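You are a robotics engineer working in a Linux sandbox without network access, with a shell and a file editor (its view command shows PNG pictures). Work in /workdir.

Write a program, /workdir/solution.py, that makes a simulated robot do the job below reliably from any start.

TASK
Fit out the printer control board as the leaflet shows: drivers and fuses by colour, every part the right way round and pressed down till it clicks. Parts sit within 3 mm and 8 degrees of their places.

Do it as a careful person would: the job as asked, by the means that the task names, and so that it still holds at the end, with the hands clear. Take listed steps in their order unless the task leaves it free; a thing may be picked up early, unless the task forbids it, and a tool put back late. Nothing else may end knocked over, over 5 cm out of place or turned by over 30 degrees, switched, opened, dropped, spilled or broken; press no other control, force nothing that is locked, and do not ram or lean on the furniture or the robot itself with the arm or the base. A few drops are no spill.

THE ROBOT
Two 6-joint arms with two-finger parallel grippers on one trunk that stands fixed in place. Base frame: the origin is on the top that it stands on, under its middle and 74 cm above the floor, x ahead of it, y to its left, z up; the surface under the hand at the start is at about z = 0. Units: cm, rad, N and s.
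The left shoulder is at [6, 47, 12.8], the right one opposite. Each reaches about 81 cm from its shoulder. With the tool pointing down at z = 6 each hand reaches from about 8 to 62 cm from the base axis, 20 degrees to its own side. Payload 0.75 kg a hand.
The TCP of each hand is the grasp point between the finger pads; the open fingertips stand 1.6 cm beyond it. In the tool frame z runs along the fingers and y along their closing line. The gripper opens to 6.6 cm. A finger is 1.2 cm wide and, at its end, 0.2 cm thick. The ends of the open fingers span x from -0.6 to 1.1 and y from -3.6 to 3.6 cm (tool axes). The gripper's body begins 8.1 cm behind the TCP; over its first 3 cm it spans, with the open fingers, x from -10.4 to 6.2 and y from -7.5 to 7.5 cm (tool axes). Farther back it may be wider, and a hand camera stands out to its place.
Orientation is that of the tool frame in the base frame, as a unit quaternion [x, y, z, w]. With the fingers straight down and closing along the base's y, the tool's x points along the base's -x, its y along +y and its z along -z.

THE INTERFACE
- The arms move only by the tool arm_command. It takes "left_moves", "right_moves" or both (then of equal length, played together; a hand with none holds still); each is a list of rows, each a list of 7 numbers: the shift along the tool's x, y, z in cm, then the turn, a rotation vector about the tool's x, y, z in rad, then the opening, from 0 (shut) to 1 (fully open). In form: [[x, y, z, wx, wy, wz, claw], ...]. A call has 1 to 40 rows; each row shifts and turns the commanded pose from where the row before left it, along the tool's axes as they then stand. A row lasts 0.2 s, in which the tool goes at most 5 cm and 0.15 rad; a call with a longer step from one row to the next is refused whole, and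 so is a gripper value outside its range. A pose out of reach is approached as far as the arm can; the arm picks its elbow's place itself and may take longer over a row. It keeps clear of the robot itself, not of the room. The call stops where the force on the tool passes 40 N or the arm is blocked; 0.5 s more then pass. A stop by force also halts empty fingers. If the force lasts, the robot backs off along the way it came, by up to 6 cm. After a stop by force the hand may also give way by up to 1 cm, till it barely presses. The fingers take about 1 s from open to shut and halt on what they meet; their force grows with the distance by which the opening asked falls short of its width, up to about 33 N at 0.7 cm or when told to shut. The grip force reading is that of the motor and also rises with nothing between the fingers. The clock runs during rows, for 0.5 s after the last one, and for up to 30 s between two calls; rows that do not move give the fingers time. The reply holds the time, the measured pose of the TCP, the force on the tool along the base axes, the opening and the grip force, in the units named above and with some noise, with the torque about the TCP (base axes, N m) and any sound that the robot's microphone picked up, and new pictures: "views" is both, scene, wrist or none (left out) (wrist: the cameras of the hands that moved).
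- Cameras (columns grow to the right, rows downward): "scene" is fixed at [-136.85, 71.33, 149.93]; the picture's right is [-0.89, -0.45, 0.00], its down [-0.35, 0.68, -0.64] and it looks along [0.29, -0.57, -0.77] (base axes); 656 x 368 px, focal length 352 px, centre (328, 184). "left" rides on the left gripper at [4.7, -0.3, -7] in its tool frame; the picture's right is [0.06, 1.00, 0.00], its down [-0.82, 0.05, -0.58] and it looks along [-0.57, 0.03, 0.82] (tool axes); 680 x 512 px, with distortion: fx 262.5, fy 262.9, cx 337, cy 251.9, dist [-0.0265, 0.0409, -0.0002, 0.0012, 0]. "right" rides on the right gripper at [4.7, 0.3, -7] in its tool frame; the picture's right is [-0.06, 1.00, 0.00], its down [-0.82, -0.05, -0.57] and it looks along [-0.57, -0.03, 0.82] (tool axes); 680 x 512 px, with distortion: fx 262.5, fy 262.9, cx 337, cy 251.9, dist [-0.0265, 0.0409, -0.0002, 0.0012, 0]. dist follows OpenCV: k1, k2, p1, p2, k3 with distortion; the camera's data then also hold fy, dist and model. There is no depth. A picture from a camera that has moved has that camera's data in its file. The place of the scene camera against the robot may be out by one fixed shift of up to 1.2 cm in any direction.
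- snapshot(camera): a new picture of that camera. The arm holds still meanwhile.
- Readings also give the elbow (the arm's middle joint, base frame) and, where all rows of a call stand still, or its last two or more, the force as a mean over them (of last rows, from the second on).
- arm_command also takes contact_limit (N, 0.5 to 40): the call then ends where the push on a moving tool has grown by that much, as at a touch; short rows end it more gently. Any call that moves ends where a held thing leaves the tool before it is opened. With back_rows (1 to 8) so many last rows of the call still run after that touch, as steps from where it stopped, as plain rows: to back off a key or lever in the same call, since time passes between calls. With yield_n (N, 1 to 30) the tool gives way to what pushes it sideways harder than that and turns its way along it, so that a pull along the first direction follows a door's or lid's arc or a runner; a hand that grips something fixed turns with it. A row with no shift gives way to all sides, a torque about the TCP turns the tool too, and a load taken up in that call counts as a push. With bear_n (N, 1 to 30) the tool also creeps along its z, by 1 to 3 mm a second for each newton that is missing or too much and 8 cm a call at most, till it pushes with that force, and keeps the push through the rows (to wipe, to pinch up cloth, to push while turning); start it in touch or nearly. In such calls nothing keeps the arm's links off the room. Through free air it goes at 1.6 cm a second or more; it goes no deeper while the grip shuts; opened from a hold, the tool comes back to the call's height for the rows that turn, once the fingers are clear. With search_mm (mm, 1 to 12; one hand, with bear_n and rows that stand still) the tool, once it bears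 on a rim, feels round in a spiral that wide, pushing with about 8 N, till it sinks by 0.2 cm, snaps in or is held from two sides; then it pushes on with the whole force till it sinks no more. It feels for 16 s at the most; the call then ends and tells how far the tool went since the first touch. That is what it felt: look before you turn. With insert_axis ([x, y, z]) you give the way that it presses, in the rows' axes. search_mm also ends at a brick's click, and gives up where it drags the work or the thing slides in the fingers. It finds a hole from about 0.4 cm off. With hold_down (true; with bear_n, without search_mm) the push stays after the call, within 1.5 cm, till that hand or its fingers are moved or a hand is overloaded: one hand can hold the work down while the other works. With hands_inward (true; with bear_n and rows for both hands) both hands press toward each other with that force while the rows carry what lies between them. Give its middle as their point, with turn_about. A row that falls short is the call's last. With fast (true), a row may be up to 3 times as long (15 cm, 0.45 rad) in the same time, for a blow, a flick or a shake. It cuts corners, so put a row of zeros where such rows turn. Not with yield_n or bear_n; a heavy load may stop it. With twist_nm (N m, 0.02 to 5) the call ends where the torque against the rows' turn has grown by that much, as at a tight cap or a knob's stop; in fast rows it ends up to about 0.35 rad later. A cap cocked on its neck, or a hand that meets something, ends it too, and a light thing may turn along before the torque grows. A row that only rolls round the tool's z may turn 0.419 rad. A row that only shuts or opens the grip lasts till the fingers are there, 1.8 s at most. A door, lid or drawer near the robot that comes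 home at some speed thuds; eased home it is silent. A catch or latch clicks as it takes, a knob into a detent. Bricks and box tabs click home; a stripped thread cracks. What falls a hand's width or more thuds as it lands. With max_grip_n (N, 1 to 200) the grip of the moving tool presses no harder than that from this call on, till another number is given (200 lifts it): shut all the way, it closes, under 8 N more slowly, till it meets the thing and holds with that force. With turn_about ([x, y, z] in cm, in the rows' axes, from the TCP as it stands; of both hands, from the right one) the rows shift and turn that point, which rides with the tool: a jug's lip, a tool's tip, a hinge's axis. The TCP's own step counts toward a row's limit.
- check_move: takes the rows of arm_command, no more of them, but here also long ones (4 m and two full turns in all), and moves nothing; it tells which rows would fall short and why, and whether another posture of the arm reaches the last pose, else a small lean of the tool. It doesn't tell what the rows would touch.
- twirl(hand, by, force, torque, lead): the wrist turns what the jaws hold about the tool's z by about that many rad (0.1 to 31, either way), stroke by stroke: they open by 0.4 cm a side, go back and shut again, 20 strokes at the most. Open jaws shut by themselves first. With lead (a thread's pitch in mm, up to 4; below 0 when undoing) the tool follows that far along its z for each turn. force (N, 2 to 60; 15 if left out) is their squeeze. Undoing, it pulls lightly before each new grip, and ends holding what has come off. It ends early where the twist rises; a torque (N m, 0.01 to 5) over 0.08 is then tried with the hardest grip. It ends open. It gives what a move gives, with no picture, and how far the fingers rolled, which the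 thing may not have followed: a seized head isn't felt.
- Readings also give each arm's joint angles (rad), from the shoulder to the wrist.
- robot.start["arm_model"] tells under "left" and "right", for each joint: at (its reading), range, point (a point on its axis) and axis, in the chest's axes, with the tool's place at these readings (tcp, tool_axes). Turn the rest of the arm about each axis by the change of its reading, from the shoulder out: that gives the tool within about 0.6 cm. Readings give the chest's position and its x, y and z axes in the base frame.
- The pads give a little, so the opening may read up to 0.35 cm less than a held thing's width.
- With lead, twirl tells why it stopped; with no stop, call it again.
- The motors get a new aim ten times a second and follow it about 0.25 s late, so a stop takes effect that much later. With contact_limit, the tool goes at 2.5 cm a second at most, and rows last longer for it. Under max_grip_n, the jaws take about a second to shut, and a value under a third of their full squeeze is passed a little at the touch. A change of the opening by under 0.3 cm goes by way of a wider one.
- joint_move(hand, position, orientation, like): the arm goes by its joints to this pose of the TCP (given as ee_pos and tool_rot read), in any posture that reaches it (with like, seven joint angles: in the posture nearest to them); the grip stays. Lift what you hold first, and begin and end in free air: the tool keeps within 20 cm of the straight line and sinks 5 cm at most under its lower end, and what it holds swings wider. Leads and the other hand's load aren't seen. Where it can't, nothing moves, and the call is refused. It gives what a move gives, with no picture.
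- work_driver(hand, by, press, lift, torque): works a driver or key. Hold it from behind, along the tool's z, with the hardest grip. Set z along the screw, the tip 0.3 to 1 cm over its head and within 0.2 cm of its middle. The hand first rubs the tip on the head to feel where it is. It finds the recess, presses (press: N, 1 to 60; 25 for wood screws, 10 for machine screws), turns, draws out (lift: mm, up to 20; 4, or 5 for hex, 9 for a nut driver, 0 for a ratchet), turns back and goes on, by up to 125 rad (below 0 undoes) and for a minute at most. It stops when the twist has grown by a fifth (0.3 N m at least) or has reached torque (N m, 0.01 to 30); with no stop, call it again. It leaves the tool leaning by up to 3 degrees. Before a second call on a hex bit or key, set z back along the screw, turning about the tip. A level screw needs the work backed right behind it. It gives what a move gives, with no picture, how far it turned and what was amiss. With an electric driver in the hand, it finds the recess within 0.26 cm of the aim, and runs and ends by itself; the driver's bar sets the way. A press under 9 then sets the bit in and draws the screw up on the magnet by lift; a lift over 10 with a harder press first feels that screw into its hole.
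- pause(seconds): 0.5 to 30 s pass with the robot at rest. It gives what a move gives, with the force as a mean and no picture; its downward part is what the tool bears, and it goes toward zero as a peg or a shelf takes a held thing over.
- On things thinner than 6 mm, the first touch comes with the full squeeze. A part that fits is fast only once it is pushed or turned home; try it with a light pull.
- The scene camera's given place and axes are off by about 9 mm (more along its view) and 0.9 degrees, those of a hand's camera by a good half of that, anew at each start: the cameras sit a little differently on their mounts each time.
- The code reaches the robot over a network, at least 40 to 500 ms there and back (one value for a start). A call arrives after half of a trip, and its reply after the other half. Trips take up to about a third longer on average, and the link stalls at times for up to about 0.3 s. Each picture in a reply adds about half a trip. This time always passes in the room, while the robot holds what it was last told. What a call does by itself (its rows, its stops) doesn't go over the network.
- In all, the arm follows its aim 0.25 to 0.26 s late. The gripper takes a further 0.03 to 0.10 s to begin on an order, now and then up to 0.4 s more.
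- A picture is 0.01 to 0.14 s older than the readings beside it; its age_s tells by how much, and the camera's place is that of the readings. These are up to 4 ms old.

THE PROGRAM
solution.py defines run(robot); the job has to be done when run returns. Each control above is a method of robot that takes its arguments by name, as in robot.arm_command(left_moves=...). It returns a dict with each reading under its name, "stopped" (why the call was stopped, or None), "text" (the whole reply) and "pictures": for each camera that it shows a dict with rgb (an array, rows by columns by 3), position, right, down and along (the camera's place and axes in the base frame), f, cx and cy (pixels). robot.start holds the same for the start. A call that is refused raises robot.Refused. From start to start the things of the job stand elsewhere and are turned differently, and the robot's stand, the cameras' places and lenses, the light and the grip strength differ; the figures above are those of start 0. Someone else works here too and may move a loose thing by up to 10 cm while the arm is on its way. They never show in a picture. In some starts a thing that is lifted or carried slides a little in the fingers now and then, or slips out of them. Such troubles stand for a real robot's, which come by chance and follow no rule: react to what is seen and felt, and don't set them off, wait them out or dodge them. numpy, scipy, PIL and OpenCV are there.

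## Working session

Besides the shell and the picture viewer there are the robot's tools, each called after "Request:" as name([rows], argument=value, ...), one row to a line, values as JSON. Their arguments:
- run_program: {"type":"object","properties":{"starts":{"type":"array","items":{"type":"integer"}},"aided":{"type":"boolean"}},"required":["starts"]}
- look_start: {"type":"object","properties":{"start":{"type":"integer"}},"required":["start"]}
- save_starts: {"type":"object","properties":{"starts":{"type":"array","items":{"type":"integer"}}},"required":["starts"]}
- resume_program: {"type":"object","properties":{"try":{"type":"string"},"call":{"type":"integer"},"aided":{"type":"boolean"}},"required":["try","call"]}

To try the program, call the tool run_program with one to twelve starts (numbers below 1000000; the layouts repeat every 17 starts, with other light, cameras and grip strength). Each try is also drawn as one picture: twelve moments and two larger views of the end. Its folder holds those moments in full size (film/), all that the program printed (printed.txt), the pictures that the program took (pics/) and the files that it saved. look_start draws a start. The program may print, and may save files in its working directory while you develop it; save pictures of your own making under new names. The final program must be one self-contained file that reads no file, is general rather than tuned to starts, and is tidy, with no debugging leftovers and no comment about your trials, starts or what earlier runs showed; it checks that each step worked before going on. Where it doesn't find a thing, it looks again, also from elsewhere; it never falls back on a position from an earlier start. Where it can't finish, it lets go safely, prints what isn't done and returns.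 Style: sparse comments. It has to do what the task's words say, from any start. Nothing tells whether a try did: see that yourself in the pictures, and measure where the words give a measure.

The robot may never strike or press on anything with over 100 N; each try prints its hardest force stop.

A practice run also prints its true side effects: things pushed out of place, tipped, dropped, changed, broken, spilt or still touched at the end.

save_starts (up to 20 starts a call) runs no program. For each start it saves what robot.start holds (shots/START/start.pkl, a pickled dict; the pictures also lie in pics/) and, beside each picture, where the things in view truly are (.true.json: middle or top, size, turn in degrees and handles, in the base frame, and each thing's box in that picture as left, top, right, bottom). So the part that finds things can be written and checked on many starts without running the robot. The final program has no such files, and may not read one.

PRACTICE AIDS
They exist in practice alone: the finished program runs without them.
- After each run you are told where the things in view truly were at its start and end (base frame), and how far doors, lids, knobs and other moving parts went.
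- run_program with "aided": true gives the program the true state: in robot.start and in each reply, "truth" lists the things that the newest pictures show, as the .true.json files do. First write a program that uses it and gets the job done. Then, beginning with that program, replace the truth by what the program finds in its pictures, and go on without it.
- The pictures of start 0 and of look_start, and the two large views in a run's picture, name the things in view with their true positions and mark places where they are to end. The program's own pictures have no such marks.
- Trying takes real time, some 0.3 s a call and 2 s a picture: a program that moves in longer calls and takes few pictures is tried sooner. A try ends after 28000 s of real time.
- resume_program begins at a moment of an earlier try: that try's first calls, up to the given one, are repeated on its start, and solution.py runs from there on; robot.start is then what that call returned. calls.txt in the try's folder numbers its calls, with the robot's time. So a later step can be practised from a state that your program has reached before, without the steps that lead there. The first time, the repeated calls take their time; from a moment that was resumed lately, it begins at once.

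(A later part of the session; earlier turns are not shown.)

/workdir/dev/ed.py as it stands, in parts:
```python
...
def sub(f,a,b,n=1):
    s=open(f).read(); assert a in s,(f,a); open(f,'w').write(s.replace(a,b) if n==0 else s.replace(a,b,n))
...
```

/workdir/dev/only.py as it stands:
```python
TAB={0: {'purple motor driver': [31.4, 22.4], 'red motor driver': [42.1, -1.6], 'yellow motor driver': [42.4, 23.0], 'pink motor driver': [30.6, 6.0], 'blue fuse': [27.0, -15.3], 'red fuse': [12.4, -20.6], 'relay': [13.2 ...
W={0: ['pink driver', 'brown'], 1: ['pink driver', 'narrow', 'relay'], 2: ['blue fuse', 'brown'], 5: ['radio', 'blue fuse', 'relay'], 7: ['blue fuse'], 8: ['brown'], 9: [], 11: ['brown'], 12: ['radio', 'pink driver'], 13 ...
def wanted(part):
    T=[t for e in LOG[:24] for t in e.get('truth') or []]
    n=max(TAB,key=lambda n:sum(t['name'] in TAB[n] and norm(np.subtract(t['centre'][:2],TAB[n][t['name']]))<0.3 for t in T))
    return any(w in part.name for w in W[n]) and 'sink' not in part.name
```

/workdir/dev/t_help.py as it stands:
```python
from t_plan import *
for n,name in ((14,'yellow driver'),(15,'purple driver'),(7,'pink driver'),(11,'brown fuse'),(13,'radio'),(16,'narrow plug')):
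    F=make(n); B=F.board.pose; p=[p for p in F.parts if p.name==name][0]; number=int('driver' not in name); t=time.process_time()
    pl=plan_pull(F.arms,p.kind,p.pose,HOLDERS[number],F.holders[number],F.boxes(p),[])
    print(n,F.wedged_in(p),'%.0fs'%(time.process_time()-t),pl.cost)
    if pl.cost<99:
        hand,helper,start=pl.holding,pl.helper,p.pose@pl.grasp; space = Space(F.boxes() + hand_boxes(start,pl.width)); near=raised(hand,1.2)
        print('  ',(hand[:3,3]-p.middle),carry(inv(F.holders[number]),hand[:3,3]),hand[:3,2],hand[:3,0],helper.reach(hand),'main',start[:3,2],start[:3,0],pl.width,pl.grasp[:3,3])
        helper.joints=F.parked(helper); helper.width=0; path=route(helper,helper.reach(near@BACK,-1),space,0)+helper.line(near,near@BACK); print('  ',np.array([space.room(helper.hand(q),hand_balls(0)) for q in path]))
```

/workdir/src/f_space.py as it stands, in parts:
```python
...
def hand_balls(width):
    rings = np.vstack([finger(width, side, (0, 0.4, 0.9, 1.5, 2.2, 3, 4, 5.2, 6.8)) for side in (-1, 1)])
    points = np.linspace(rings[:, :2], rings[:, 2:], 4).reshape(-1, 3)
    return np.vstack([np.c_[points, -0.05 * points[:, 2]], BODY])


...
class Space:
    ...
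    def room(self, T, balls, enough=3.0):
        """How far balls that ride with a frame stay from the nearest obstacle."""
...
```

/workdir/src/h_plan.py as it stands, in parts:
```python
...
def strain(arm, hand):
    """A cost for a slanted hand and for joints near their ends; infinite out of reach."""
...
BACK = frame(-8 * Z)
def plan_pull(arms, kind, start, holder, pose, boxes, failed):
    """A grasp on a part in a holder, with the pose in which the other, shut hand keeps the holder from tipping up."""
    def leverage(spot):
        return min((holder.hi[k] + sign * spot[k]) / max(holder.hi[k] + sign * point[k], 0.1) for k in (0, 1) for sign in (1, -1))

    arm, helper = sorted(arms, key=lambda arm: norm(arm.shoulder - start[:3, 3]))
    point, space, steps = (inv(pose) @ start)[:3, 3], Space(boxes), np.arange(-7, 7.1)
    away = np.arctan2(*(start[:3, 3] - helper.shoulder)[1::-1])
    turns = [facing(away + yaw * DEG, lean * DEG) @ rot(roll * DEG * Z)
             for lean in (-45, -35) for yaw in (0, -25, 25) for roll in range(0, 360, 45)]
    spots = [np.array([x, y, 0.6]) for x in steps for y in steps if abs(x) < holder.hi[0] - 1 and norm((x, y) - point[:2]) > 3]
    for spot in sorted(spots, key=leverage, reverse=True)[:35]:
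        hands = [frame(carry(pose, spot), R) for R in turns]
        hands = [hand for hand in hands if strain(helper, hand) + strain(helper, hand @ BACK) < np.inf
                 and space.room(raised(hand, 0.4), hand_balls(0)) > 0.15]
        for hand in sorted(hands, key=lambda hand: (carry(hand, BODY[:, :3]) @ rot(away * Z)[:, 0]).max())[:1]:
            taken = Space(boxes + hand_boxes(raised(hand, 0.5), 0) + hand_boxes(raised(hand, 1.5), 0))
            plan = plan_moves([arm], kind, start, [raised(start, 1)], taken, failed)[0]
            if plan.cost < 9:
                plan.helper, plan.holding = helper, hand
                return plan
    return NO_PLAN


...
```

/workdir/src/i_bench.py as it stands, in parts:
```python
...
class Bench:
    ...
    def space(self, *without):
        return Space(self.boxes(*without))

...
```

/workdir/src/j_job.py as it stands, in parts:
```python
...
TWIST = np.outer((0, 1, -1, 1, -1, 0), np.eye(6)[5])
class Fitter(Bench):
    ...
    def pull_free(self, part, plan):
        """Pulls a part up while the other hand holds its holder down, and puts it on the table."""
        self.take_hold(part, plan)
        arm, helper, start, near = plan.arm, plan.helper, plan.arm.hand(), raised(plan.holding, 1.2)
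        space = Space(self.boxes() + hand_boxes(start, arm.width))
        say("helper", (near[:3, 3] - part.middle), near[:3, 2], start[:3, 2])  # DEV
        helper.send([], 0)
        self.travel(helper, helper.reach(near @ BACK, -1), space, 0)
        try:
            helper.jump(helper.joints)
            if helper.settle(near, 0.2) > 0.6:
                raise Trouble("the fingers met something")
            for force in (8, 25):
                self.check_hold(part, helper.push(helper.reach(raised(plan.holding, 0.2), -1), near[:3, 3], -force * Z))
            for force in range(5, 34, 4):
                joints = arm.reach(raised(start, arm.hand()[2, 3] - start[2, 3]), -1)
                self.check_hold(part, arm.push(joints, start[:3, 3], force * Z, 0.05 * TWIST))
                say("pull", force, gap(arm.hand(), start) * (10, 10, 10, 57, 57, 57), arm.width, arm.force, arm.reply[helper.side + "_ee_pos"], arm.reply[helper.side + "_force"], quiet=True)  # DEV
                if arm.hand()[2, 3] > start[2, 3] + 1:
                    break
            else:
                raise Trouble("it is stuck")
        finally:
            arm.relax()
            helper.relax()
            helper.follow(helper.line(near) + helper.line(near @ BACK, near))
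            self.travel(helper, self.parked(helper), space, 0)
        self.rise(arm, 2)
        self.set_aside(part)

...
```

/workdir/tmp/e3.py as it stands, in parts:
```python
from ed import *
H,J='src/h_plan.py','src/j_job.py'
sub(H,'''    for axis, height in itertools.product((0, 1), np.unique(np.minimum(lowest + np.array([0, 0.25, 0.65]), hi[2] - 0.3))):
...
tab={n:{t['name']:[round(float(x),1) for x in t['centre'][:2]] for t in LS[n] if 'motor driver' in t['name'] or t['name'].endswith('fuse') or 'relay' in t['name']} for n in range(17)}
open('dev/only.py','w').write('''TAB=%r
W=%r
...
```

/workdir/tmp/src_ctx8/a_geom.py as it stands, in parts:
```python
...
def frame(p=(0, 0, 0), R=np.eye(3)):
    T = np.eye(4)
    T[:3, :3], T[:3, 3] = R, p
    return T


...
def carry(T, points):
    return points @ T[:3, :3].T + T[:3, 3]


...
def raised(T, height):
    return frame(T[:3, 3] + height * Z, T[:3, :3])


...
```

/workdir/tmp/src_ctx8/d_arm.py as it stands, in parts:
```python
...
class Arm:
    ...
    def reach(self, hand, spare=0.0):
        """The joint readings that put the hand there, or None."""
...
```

```bash
cd /workdir; cat > tmp/e.py <<'E'
from ed import *
sub('src/h_plan.py','''        hands = [frame(carry(pose, spot), R) for R in turns]
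        hands = [hand for hand in hands if strain(helper, hand) + strain(helper, hand @ BACK) < np.inf
                 and space.room(raised(hand, 0.4), hand_balls(0)) > 0.15]
''','''        hands = filter(possible, (frame(carry(pose, spot), R) for R in turns))
''')
sub('src/h_plan.py','''    arm, helper = sorted(arms''','''    def possible(hand):
        in_reach = strain(helper, hand) + strain(helper, hand @ BACK) < np.inf and helper.reach(hand @ BACK)[0] < 1.4
        return in_reach and space.room(raised(hand, 0.4), hand_balls(0)) > 0.15

    arm, helper = sorted(arms''')
sub('src/h_plan.py','reverse=True)[:35]','reverse=True)[:25]')
sub('dev/only.py',"14: ['yellow driver', 'pink driver'], 15: ['brown', 'blue fuse']","14: ['yellow driver', 'purple driver'], 15: ['purple driver']")
sub('dev/only.py'," and 'sink' not in part.name","")
E
./py tmp/e.py; ./py dev/t_help.py | grep -A2 -E "^(11|14|7) "; ./py dev/build.py dev/hooks.py dev/rep.py dev/only.py; ./py dev/lint.py
```

```text
14 [] 2s 4.921350256973536
   [-2.2 -2.9 -0.6] [-1.   4.   0.6] [-0.1  0.7 -0.7] [1.  0.2 0. ] [ 1.2  0.9  1.   0.7  0.6 -2.5] main [-0.1 -0.5 -0.9] [-0.2 -0.8  0.5] 2.03 [-0.1  0.   0.7]
   [3.  3.  3.  3.  3.  3.  3.  3.  3.  3.  3.  3.  3.  3.  3.  3.  3.  3.  3.  3.  3.  3.  3.  3.  3.  3.  3.  2.8 2.1 1.6 0.9 0.7]
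--
7 [0] 18s inf
11 [1] 0s inf
13 [1] 3s 8.578720759600534
   [ 2.5  2.1 -0.8] [-3.  -3.   0.6] [ 0.1 -0.6 -0.8] [ 1.   0.2 -0. ] [ 1.3  0.9  0.9  0.   0.7 -1.6] main [-0.3  0.6 -0.7] [-0.3  0.7  0.7] 1.57 [0.7 0.  1. ]
unused {'__getattr__'}
attrs? {'append', 'update'}
lines 2258 longest 4285
```

Request:
run_program(starts=[31,14,25,32,28], aided=true)

```text
start 31: the program ran to its end; ended at 412 s after 158 calls; force stops 0; side effects: none; picture: runs/025_start31/film.png
truly, at the start (base frame, cm): red motor driver middle [39.9, 9.7, 0.6], turned -22.0 degrees; yellow motor driver middle [23.4, 23.9, 1.2], turned 75.0 degrees; pink motor driver middle [21.1, 10.3, 0.6], turned -76.0 degrees; wide terminal plug middle [39.2, -3.6, 1.2], turned -141.0 degrees; narrow terminal plug middle [38.2, -24.1, 1.2], turned -1.0 degrees; radio module middle [35.4, -30.9, 0.8], turned 27.0 degrees; heat sink middle [31.0, -36.8, 0.8], turned -25.0 degrees; heat sink middle [34.7, 4.9, 0.8], turned 88.0 degrees; heat sink middle [40.4, -17.1, 0.8], turned -180.0 degrees; fuse holder middle [25.4, -21.6, 0.7], turned -89.0 degrees; leaflet middle [56.1, -2.6, 13.3], turned -94.0 degrees; driver holder middle [18.4, 18.1, 0.9], turned -60.0 degrees; retaining cap middle [33.2, 30.5, 0.8], turned -90.0 degrees; idler gear middle [26.4, 32.5, 0.8], turned -90.0 degrees; spur gear middle [33.7, 37.5, 0.6], turned -90.0 degrees; small gear middle [25.7, 39.5, 0.8], turned -90.0 degrees
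truly, at the end (base frame, cm): purple motor driver middle [27.1, 4.0, 2.0], turned -90.0 degrees; red motor driver middle [39.9, 9.7, 0.6], turned -22.0 degrees; yellow motor driver middle [27.1, -2.6, 2.0], turned -90.0 degrees; pink motor driver middle [21.1, 10.3, 0.6], turned -76.0 degrees; brown fuse middle [22.7, -23.3, 0.9], turned -172.0 degrees; red fuse middle [16.2, -36.2, 0.3], turned 113.0 degrees; blue fuse middle [6.6, -16.8, 0.3], turned -23.0 degrees; wide terminal plug middle [39.2, -3.6, 1.2], turned -141.0 degrees; narrow terminal plug middle [38.2, -24.1, 1.2], turned -1.0 degrees; relay middle [13.4, -29.2, 1.5], turned -127.0 degrees; radio module middle [35.4, -30.9, 0.8], turned 27.0 degrees; heat sink middle [31.0, -36.8, 0.8], turned -25.0 degrees; heat sink middle [27.1, 4.0, 3.1], turned 90.0 degrees; heat sink middle [27.1, -2.6, 3.1], turned -90.0 degrees; heat sink middle [40.4, -17.1, 0.8], turned -180.0 degrees; idler gear middle [26.4, 32.5, 0.8], turned -90.0 degrees
23 board [23.3 -3.5 -89.3] 6
51 helper [-2.0 -2.8 0.3] [-0.1 0.7 -0.7] [-0.1 -0.5 -0.9]
calls 159 pics 54 real 524 cpu 88

start 14: the program ran to its end; ended at 458 s after 154 calls; force stops 0; side effects: none; picture: runs/025_start14/film.png
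truly, at the start (base frame, cm): red motor driver middle [39.9, 9.7, 0.6], turned -22.0 degrees; yellow motor driver middle [23.4, 23.9, 1.2], turned 75.0 degrees; brown fuse middle [22.7, -23.4, 0.9], turned -172.0 degrees; wide terminal plug middle [39.2, -3.6, 1.2], turned -141.0 degrees; narrow terminal plug middle [38.2, -24.1, 1.2], turned -1.0 degrees; radio module middle [35.4, -30.9, 0.8], turned 27.0 degrees; heat sink middle [31.0, -36.8, 0.8], turned -25.0 degrees; heat sink middle [34.7, 4.9, 0.8], turned 88.0 degrees; heat sink middle [40.4, -17.1, 0.8], turned -180.0 degrees; leaflet middle [56.1, -2.6, 13.3], turned -94.0 degrees; driver holder middle [18.4, 18.1, 0.9], turned -60.0 degrees; fuse holder middle [25.4, -21.6, 0.7], turned -89.0 degrees; retaining cap middle [33.2, 30.5, 0.8], turned -90.0 degrees; idler gear middle [26.4, 32.5, 0.8], turned -90.0 degrees; spur gear middle [33.7, 37.5, 0.6], turned -90.0 degrees; small gear middle [25.7, 39.5, 0.8], turned -90.0 degrees
truly, at the end (base frame, cm): purple motor driver middle [27.1, 4.0, 2.0], turned -90.0 degrees; red motor driver middle [39.9, 9.7, 0.6], turned -22.0 degrees; yellow motor driver middle [27.1, -2.6, 2.0], turned -90.0 degrees; pink motor driver middle [21.1, 10.3, 0.6], turned -76.0 degrees; brown fuse middle [22.7, -23.4, 0.9], turned -172.0 degrees; red fuse middle [16.2, -36.2, 0.3], turned 113.0 degrees; blue fuse middle [6.6, -16.8, 0.3], turned -23.0 degrees; wide terminal plug middle [39.2, -3.6, 1.2], turned -141.0 degrees; narrow terminal plug middle [38.2, -24.1, 1.2], turned -1.0 degrees; relay middle [13.4, -29.2, 1.5], turned -127.0 degrees; radio module middle [35.4, -30.9, 0.8], turned 27.0 degrees; memory card middle [12.2, 17.5, 2.2], turned -60.0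 degrees; memory stick middle [14.9, 12.8, 2.9], turned -60.0 degrees; heat sink middle [31.0, -36.8, 0.8], turned -25.0 degrees; heat sink middle [27.1, 4.0, 3.1], turned 90.0 degrees; heat sink middle [27.1, -2.6, 3.1], turned -90.0 degrees
23 board [23.3 -3.5 -89.4] 6
52 helper [-2.1 -2.9 0.4] [-0.1 0.7 -0.7] [-0.1 -0.5 -0.9]
calls 155 pics 54 real 565 cpu 90

start 25: the program ran to its end; ended at 287 s after 98 calls; force stops 0; side effects: none; picture: runs/025_start25/film.png
truly, at the start (base frame, cm): purple motor driver middle [38.2, 25.2, 0.6], turned 172.0 degrees; red motor driver middle [42.2, 7.1, 0.6], turned 105.0 degrees; yellow motor driver middle [39.6, 13.4, 0.6], turned -68.0 degrees; pink motor driver middle [27.0, 8.7, 0.6], turned 109.0 degrees; brown fuse middle [27.2, -2.7, 1.7], turned -88.0 degrees; wide terminal plug middle [22.7, -17.3, 1.2], turned -178.0 degrees; narrow terminal plug middle [34.0, -6.3, 1.2], turned -47.0 degrees; relay middle [36.5, 3.3, 1.5], turned -52.0 degrees; radio module middle [36.9, -14.6, 0.8], turned -78.0 degrees; heat sink middle [32.6, -2.6, 0.8], turned 158.0 degrees; heat sink middle [39.7, -23.6, 0.8], turned -33.0 degrees; retaining cap middle [33.2, 30.5, 0.8], turned -90.0 degrees; spur gear middle [33.7, 37.5, 0.6], turned -90.0 degrees; idler gear middle [26.4, 32.5, 0.8], turned -90.0 degrees; fuse holder middle [26.7, -23.3, 0.7], turned -90.0 degrees; driver holder middle [26.7, 16.0, 0.9], turned -90.0 degrees
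truly, at the end (base frame, cm): purple motor driver middle [38.2, 25.2, 0.6], turned 172.0 degrees; red motor driver middle [42.2, 7.1, 0.6], turned 105.0 degrees; yellow motor driver middle [39.6, 13.4, 0.6], turned -68.0 degrees; pink motor driver middle [27.0, 8.7, 0.6], turned 109.0 degrees; brown fuse middle [19.9, -4.1, 2.4], turned 90.0 degrees; red fuse middle [6.9, -8.0, 0.3], turned 14.0 degrees; blue fuse middle [10.4, -13.3, 0.3], turned 137.0 degrees; wide terminal plug middle [22.7, -17.3, 1.2], turned -178.0 degrees; narrow terminal plug middle [34.0, -6.3, 1.2], turned -47.0 degrees; relay middle [36.5, 3.3, 1.5], turned -52.0 degrees; radio module middle [36.9, -14.6, 0.8], turned -78.0 degrees; memory stick middle [21.1, 13.2, 2.9], turned -90.0 degrees; heat sink middle [11.7, -5.1, 0.8], turned 29.0 degrees; heat sink middle [15.9, 10.8, 0.8], turned 29.0 degrees; heat sink middle [32.6, -2.6, 0.8], turned 158.0 degrees; heat sink middle [39.7, -23.6, 0.8], turned -33.0 degrees
23 board [24.5 -3.7 -89.9] 7
calls 99 pics 36 real 417 cpu 91

start 32: the program ran to its end; ended at 305 s after 121 calls; force stops 0; side effects: none; picture: runs/025_start32/film.png
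truly, at the start (base frame, cm): purple motor driver middle [32.3, 15.5, 1.2], turned 165.0 degrees; red motor driver middle [41.9, -2.6, 0.6], turned 46.0 degrees; yellow motor driver middle [40.4, 6.6, 0.6], turned -66.0 degrees; pink motor driver middle [20.5, 10.2, 0.6], turned -9.0 degrees; brown fuse middle [28.7, -13.4, 1.7], turned -47.0 degrees; red fuse middle [27.2, -26.3, 0.9], turned -84.0 degrees; blue fuse middle [24.0, -10.8, 1.7], turned -102.0 degrees; wide terminal plug middle [36.9, -40.6, 1.2], turned 114.0 degrees; narrow terminal plug middle [45.3, -19.3, 1.2], turned -76.0 degrees; relay middle [15.4, -34.3, 1.5], turned 108.0 degrees; radio module middle [40.6, -15.2, 0.8], turned 126.0 degrees; memory card middle [26.1, 18.6, 2.2], turned -90.0 degrees; memory stick middle [26.1, 13.2, 2.9], turned -90.0 degrees; heat sink middle [16.7, 2.7, 0.8], turned -88.0 degrees; heat sink middle [38.8, 26.0, 0.8], turned 8.0 degrees; heat sink middle [51.4, 16.0, 0.8], turned 98.0 degrees
truly, at the end (base frame, cm): purple motor driver middle [32.1, 4.0, 2.0], turned -91.0 degrees; red motor driver middle [41.9, -2.6, 0.6], turned 46.0 degrees; yellow motor driver middle [40.4, 6.6, 0.6], turned -66.0 degrees; brown fuse middle [17.5, -1.9, 0.3], turned -47.0 degrees; red fuse middle [27.2, -26.3, 0.9], turned -84.0 degrees; blue fuse middle [39.5, -7.3, 0.3], turned -87.0 degrees; wide terminal plug middle [36.9, -40.6, 1.2], turned 114.0 degrees; narrow terminal plug middle [45.3, -19.3, 1.2], turned -76.0 degrees; relay middle [15.4, -34.3, 1.5], turned 108.0 degrees; radio module middle [40.6, -15.2, 0.8], turned 126.0 degrees; heat sink middle [16.7, 2.7, 0.8], turned -88.0 degrees; heat sink middle [38.8, 26.0, 0.8], turned 8.0 degrees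; heat sink middle [32.1, 4.0, 3.1], turned 90.0 degrees; large gear middle [24.2, 38.0, 0.8], turned -90.0 degrees; idler gear middle [31.4, 32.5, 0.8], turned -90.0 degrees; small gear middle [30.7, 39.5, 0.8], turned -90.0 degrees
23 board [28.4 -3.4 -90.4] 6
calls 122 pics 41 real 425 cpu 83

start 28: the program ran to its end; ended at 145 s after 48 calls; force stops 0; side effects: none; picture: runs/025_start28/film.png
truly, at the start (base frame, cm): red motor driver middle [40.2, 9.8, 0.6], turned 123.0 degrees; yellow motor driver middle [26.2, 24.6, 0.6], turned 176.0 degrees; pink motor driver middle [25.7, 12.4, 1.2], turned -92.0 degrees; wide terminal plug middle [31.0, -18.4, 0.7], turned -6.0 degrees; narrow terminal plug middle [34.7, -2.1, 1.2], turned -13.0 degrees; relay middle [37.5, -5.8, 1.5], turned 48.0 degrees; heat sink middle [42.2, -21.6, 0.8], turned -65.0 degrees; heat sink middle [35.3, -26.8, 0.8], turned -175.0 degrees; driver holder middle [26.2, 14.8, 0.9], turned -92.0 degrees; retaining cap middle [33.2, 30.5, 0.8], turned -90.0 degrees; fuse holder middle [24.3, -25.4, 0.7], turned -93.0 degrees; idler gear middle [26.4, 32.5, 0.8], turned -90.0 degrees; leaflet middle [56.4, -7.8, 13.3], turned -94.0 degrees; spur gear middle [33.7, 37.5, 0.6], turned -90.0 degrees; small gear middle [25.7, 39.5, 0.8], turned -90.0 degrees; large gear middle [19.2, 38.0, 0.8], turned -90.0 degrees
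truly, at the end (base frame, cm): purple motor driver middle [25.9, 17.2, 1.2], turned -92.0 degrees; red motor driver middle [40.2, 9.8, 0.6], turned 123.0 degrees; yellow motor driver middle [26.2, 24.6, 0.6], turned 176.0 degrees; pink motor driver middle [25.7, 12.4, 1.2], turned -92.0 degrees; brown fuse middle [19.9, -4.1, 2.5], turned 90.0 degrees; red fuse middle [12.9, -33.0, 0.3], turned -128.0 degrees; blue fuse middle [11.2, -8.7, 0.3], turned -45.0 degrees; wide terminal plug middle [31.0, -18.4, 0.7], turned -6.0 degrees; narrow terminal plug middle [34.7, -2.1, 1.2], turned -13.0 degrees; relay middle [37.5, -5.8, 1.5], turned 48.0 degrees; radio module middle [11.5, 0.6, 0.8], turned -176.0 degrees; memory stick middle [20.5, 12.2, 2.9], turned -92.0 degrees; heat sink middle [13.5, 15.5, 0.8], turned 84.0 degrees; heat sink middle [42.2, -21.6, 0.8], turned -65.0 degrees; heat sink middle [9.6, -22.5, 0.8], turned 40.0 degrees; heat sink middle [35.3, -26.8, 0.8], turned -175.0 degrees
23 board [24.0 -3.3 -88.9] 6
calls 49 pics 29 real 266 cpu 71
```

```bash
cd /workdir; for d in runs/025*; do ./py dev/slim.py $d; done >/dev/null; ./py dev/summ.py 025; grep -h pull runs/025*/out.txt | cut -c1-150; cat dev/rep.py dev/slim.py dev/build.py; df -h /workdir | tail -1
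```

```text
== 025_start14 L 14
  26 purpleD      E3.7 plan2.9 g0 * d0/-2 p11 OK
  46 yellowD      E2.9 g1 E2.9 plan3.0 g2 d0/-1 p11 p17 p23 p29 E2.6 * p11 home E2.8 OK
 114 sink purpleD E2.9 plan2.0 g1 d0/-2 * p11 OK
 135 sink yellowD E2.9 plan2.0 g1 d1/-2 * p11 OK
final brown fuse z0.9 T90; pink driver z0.6 T180; red fuse z0.3 T90; blue fuse z0.3 T90;
== 025_start25 L 8
  25 brown fuse   E2.1 slide3.8 g1 E2.9 stage3.4 g2 E2.9 plan6.6 g1 d2/-4 p11 * p17 OK
final red fuse z0.3 T90; blue fuse z0.3 T90;
== 025_start28 L 11
  25 brown fuse   E2.9 plan2.1 g1 d0/-4 p11 * p17 OK
final wide plug z0.7 T90; red fuse z0.3 T90; blue fuse z0.3 T90;
== 025_start31 L 14
  26 purpleD      E3.7 plan2.9 g1 d1/-3 * p11 OK
  46 yellowD      E2.9 g1 E2.9 plan3.0 g1 d0/-0 p11 p17 p23 p29 E2.7 * p11 home E2.9 OK
 116 sink purpleD E2.9 plan2.0 g1 d1/-3 * p11 OK
 137 sink yellowD E2.9 plan2.0 g3 d0/-1 * p11 OK
final pink driver z0.6 T180; brown fuse z0.9 T90; red fuse z0.3 T90; blue fuse z0.3 T90;
== 025_start32 L 15
  25 brown fuse   E2.8 slide3.3 g1
  47 blue fuse    E2.4 slide4.0 g1
  77 purpleD      E2.9 plan2.9 g2 d0/-3 * p11 OK
 100 sink purpleD E2.9 plan2.8 g3 d0/-4 * p11 OK
final brown fuse z0.3 T90; red fuse z0.9 T90; blue fuse z0.3 T90;
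59 pull 5 [0.7 -0.2 0.8 -0.2 -0.6 -0.7] 1.97 [-1.5 -0.1 -7.5] [22.9, 19.11, 2.68] [1.4, 4.9, 22.3]
60 pull 9 [0.6 -0.2 1.2 0.0 -0.3 -0.3] 1.97 [6.0 -2.6 -13.1] [22.9, 19.1, 2.68] [1.7, 3.9, 22.1]
61 pull 13 [0.5 -0.3 1.9 -0.2 -0.6 -0.9] 1.97 [3.3 -2.9 -16.6] [22.9, 19.1, 2.69] [0.9, 3.1, 22.0]
62 pull 17 [0.5 -0.2 2.6 -0.1 -0.3 -0.7] 1.97 [2.3 -0.5 -23.4] [22.89, 19.09, 2.69] [0.4, 3.8, 22.5]
63 pull 21 [0.4 -0.9 4.1 -0.5 -0.4 -1.1] 1.98 [3.6 -1.3 -22.0] [22.9, 19.09, 2.69] [0.1, 2.0, 22.4]
64 pull 25 [3.5 -5.0 13.3 -1.5 -0.5 0.1] 1.98 [0.4 -0.1 -7.5] [22.91, 19.06, 2.68] [-3.1, -3.4, 21.8]
58 pull 5 [0.9 -0.5 0.4 -0.2 -0.6 -0.8] 1.97 [6.1 -4.8 -8.7] [23.16, 19.15, 2.69] [0.4, 3.4, 22.6]
59 pull 9 [0.7 -0.4 0.9 -0.1 -0.4 -0.6] 1.97 [2.6 -3.5 -16.2] [23.15, 19.14, 2.7] [1.0, 3.2, 21.3]
60 pull 13 [0.6 -0.4 1.4 -0.1 -0.2 -0.2] 1.97 [3.2 -2.7 -16.9] [23.15, 19.14, 2.7] [1.0, 2.8, 21.7]
61 pull 17 [0.5 -0.5 2.4 -0.2 0.0 -0.1] 1.97 [2.9 -1.8 -21.6] [23.14, 19.13, 2.7] [-0.1, 2.5, 21.5]
62 pull 21 [0.6 -0.9 3.7 -0.3 -0.2 -0.7] 1.97 [2.1 -1.1 -25.8] [23.14, 19.13, 2.7] [0.6, 1.6, 22.5]
63 pull 25 [0.8 -1.4 6.0 -0.5 -0.2 -0.7] 1.97 [1.9 -0.5 -23.0] [23.16, 19.1, 2.7] [3.1, 7.8, 23.0]
64 pull 29 [6.7 -8.8 21.1 -2.5 -1.2 0.2] 1.92 [1.0 -1.6 -5.8] [23.17, 19.08, 2.69] [2.0, 7.8, 22.8]
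cv2.setNumThreads(1)
np.set_printoptions(precision=1, suppress=True, linewidth=200)
NAMES={'motor driver':'driver','wide terminal plug':'wide plug','narrow terminal plug':'narrow plug','radio module':'radio','memory stick':'stick','memory card':'card'}
def kind_of(name):
    for a,b in NAMES.items(): name=name.replace(a,b)
    return KINDS.get(name)
OUT=open('out.txt','w')
def fmt(x): return '%.2f'%x if isinstance(x,(float,np.floating)) else '['+' '.join('%.1f'%v for v in x)+']' if isinstance(x,np.ndarray) and x.ndim==1 else str(x)
def say(*a,quiet=False):
    s='%d '%(len(LOG)-1)+' '.join(map(fmt,a)); print(s,file=OUT,flush=True)
    if not quiet: print(s)
def true_of(kind,p):
    for e in LOG[::-1][:12]:
        if e.get('truth'):
            return min([t for t in e['truth'] if kind_of(t['name']) is kind],key=lambda t:norm(t['centre']-p),default=None)
def report(tag,part,found=None,views=(),**k):
    if tag=='stock':
        return say('stock',*['%s %s;'%(p.kind.name,None if p.pose is None else fmt(p.middle)) for p in part],quiet=True)
    s=[]; plan=k.pop('plan',None)
    if plan: s+=[plan.arm.side,plan.cost,'tip',plan.grasp[:3,3]*10,'dir',plan.grasp[:3,2],'w',plan.width,plan.wide]; k['grasp']=plan.grasp
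    if found:
        t=true_of(part.kind,found.middle); s+=['fit',found.fit,'a',found.agreement,'d',(found.middle-part.middle)*10,'%.0f'%(part.kind.turn_between(found.pose,part.pose)/DEG)]
        if hasattr(found,'lead'): s+=['lead',found.lead,'B',found.belief,'at',found.middle,'t%.0f'%(np.arccos(found.pose[2,2].clip(-1,1))/DEG)]
        if t: s+=['err',(found.middle-t['centre'])*10,'T%d'%t['tilt'],'y%.0f'%((heading(found.pose)/DEG-t['yaw']+180)%360-180)]
    note(tag,name=part.name,kind=part.kind.name,pose=part.pose,held=part.held,found=found and found.pose,fit=found and found.fit,views=[v.index for v in views],**k)
    say(tag,part.name.replace('heat sink of the','sink'),*s,*[x for a,b in k.items() if a not in('boxes','hints','point','goal','seat','grasp') for x in(a,b)],quiet=True)
def wanted(part): return not WANT or any(w in part.name for w in WANT)
WANT=[]
TRIES={}
def give_up(part):
    TRIES[part]=TRIES.get(part,0)+1
    return TRIES[part]>8 or part.searches>2
run=recorded(run)
import pickle,sys,glob,os
for d in sys.argv[1:]:
    L=pickle.load(open(d+'/log.pkl','rb'))
    os.makedirs(d+'/jpg',exist_ok=True)
    for i,e in enumerate(L):
        for k,p in e['pictures'].items():
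            f='/workdir/%s/jpg/%d_%s.jpg'%(d,i,k); open(f,'wb').write(p['rgb'].tobytes()); p['rgb']=f
    pickle.dump(L,open(d+'/slim.pkl','wb'))
import sys,glob,re
mods=sorted(glob.glob('/workdir/src/[a-z]_*.py'))
names=[m.split('/')[-1][:-3] for m in mods]
out=[]
for f in mods+sys.argv[1:]:
    s=open(f).read()
    s=re.sub(r'^from (%s|hooks) import \*\n+'%'|'.join(names),'',s,flags=re.M)
    if len(sys.argv)==1: s=re.sub(r'^.*# DEV\n','',s,flags=re.M)
    out.append(s.rstrip('\n'))
open('/workdir/solution.py','w').write('\n\n\n'.join(out)+'\n')
compile(open('/workdir/solution.py').read(),'s','exec')
/dev/vda        252G  6.9G   75G   9% /
```

```bash
cd /workdir; cat > tmp/e.py <<'E'
from ed import *
sub('src/j_job.py','for force in range(5, 34, 4):','for force in (6, 12, 18, 22, 25, 27, 29, 31, 33, 33):')
sub('src/j_job.py','0.05 * TWIST','0.07 * TWIST')
sub('dev/hooks.py','3300','5000')
E
./py tmp/e.py; ./py dev/build.py dev/hooks.py dev/rep.py; ./py dev/lint.py; free -m
```

```text
unused {'__getattr__'}
attrs? {'update', 'append'}
lines 2250 longest 221
               total        used        free      shared  buff/cache   available
Mem:            3984         385        3405          13         444        3599
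Swap:              0           0           0
```

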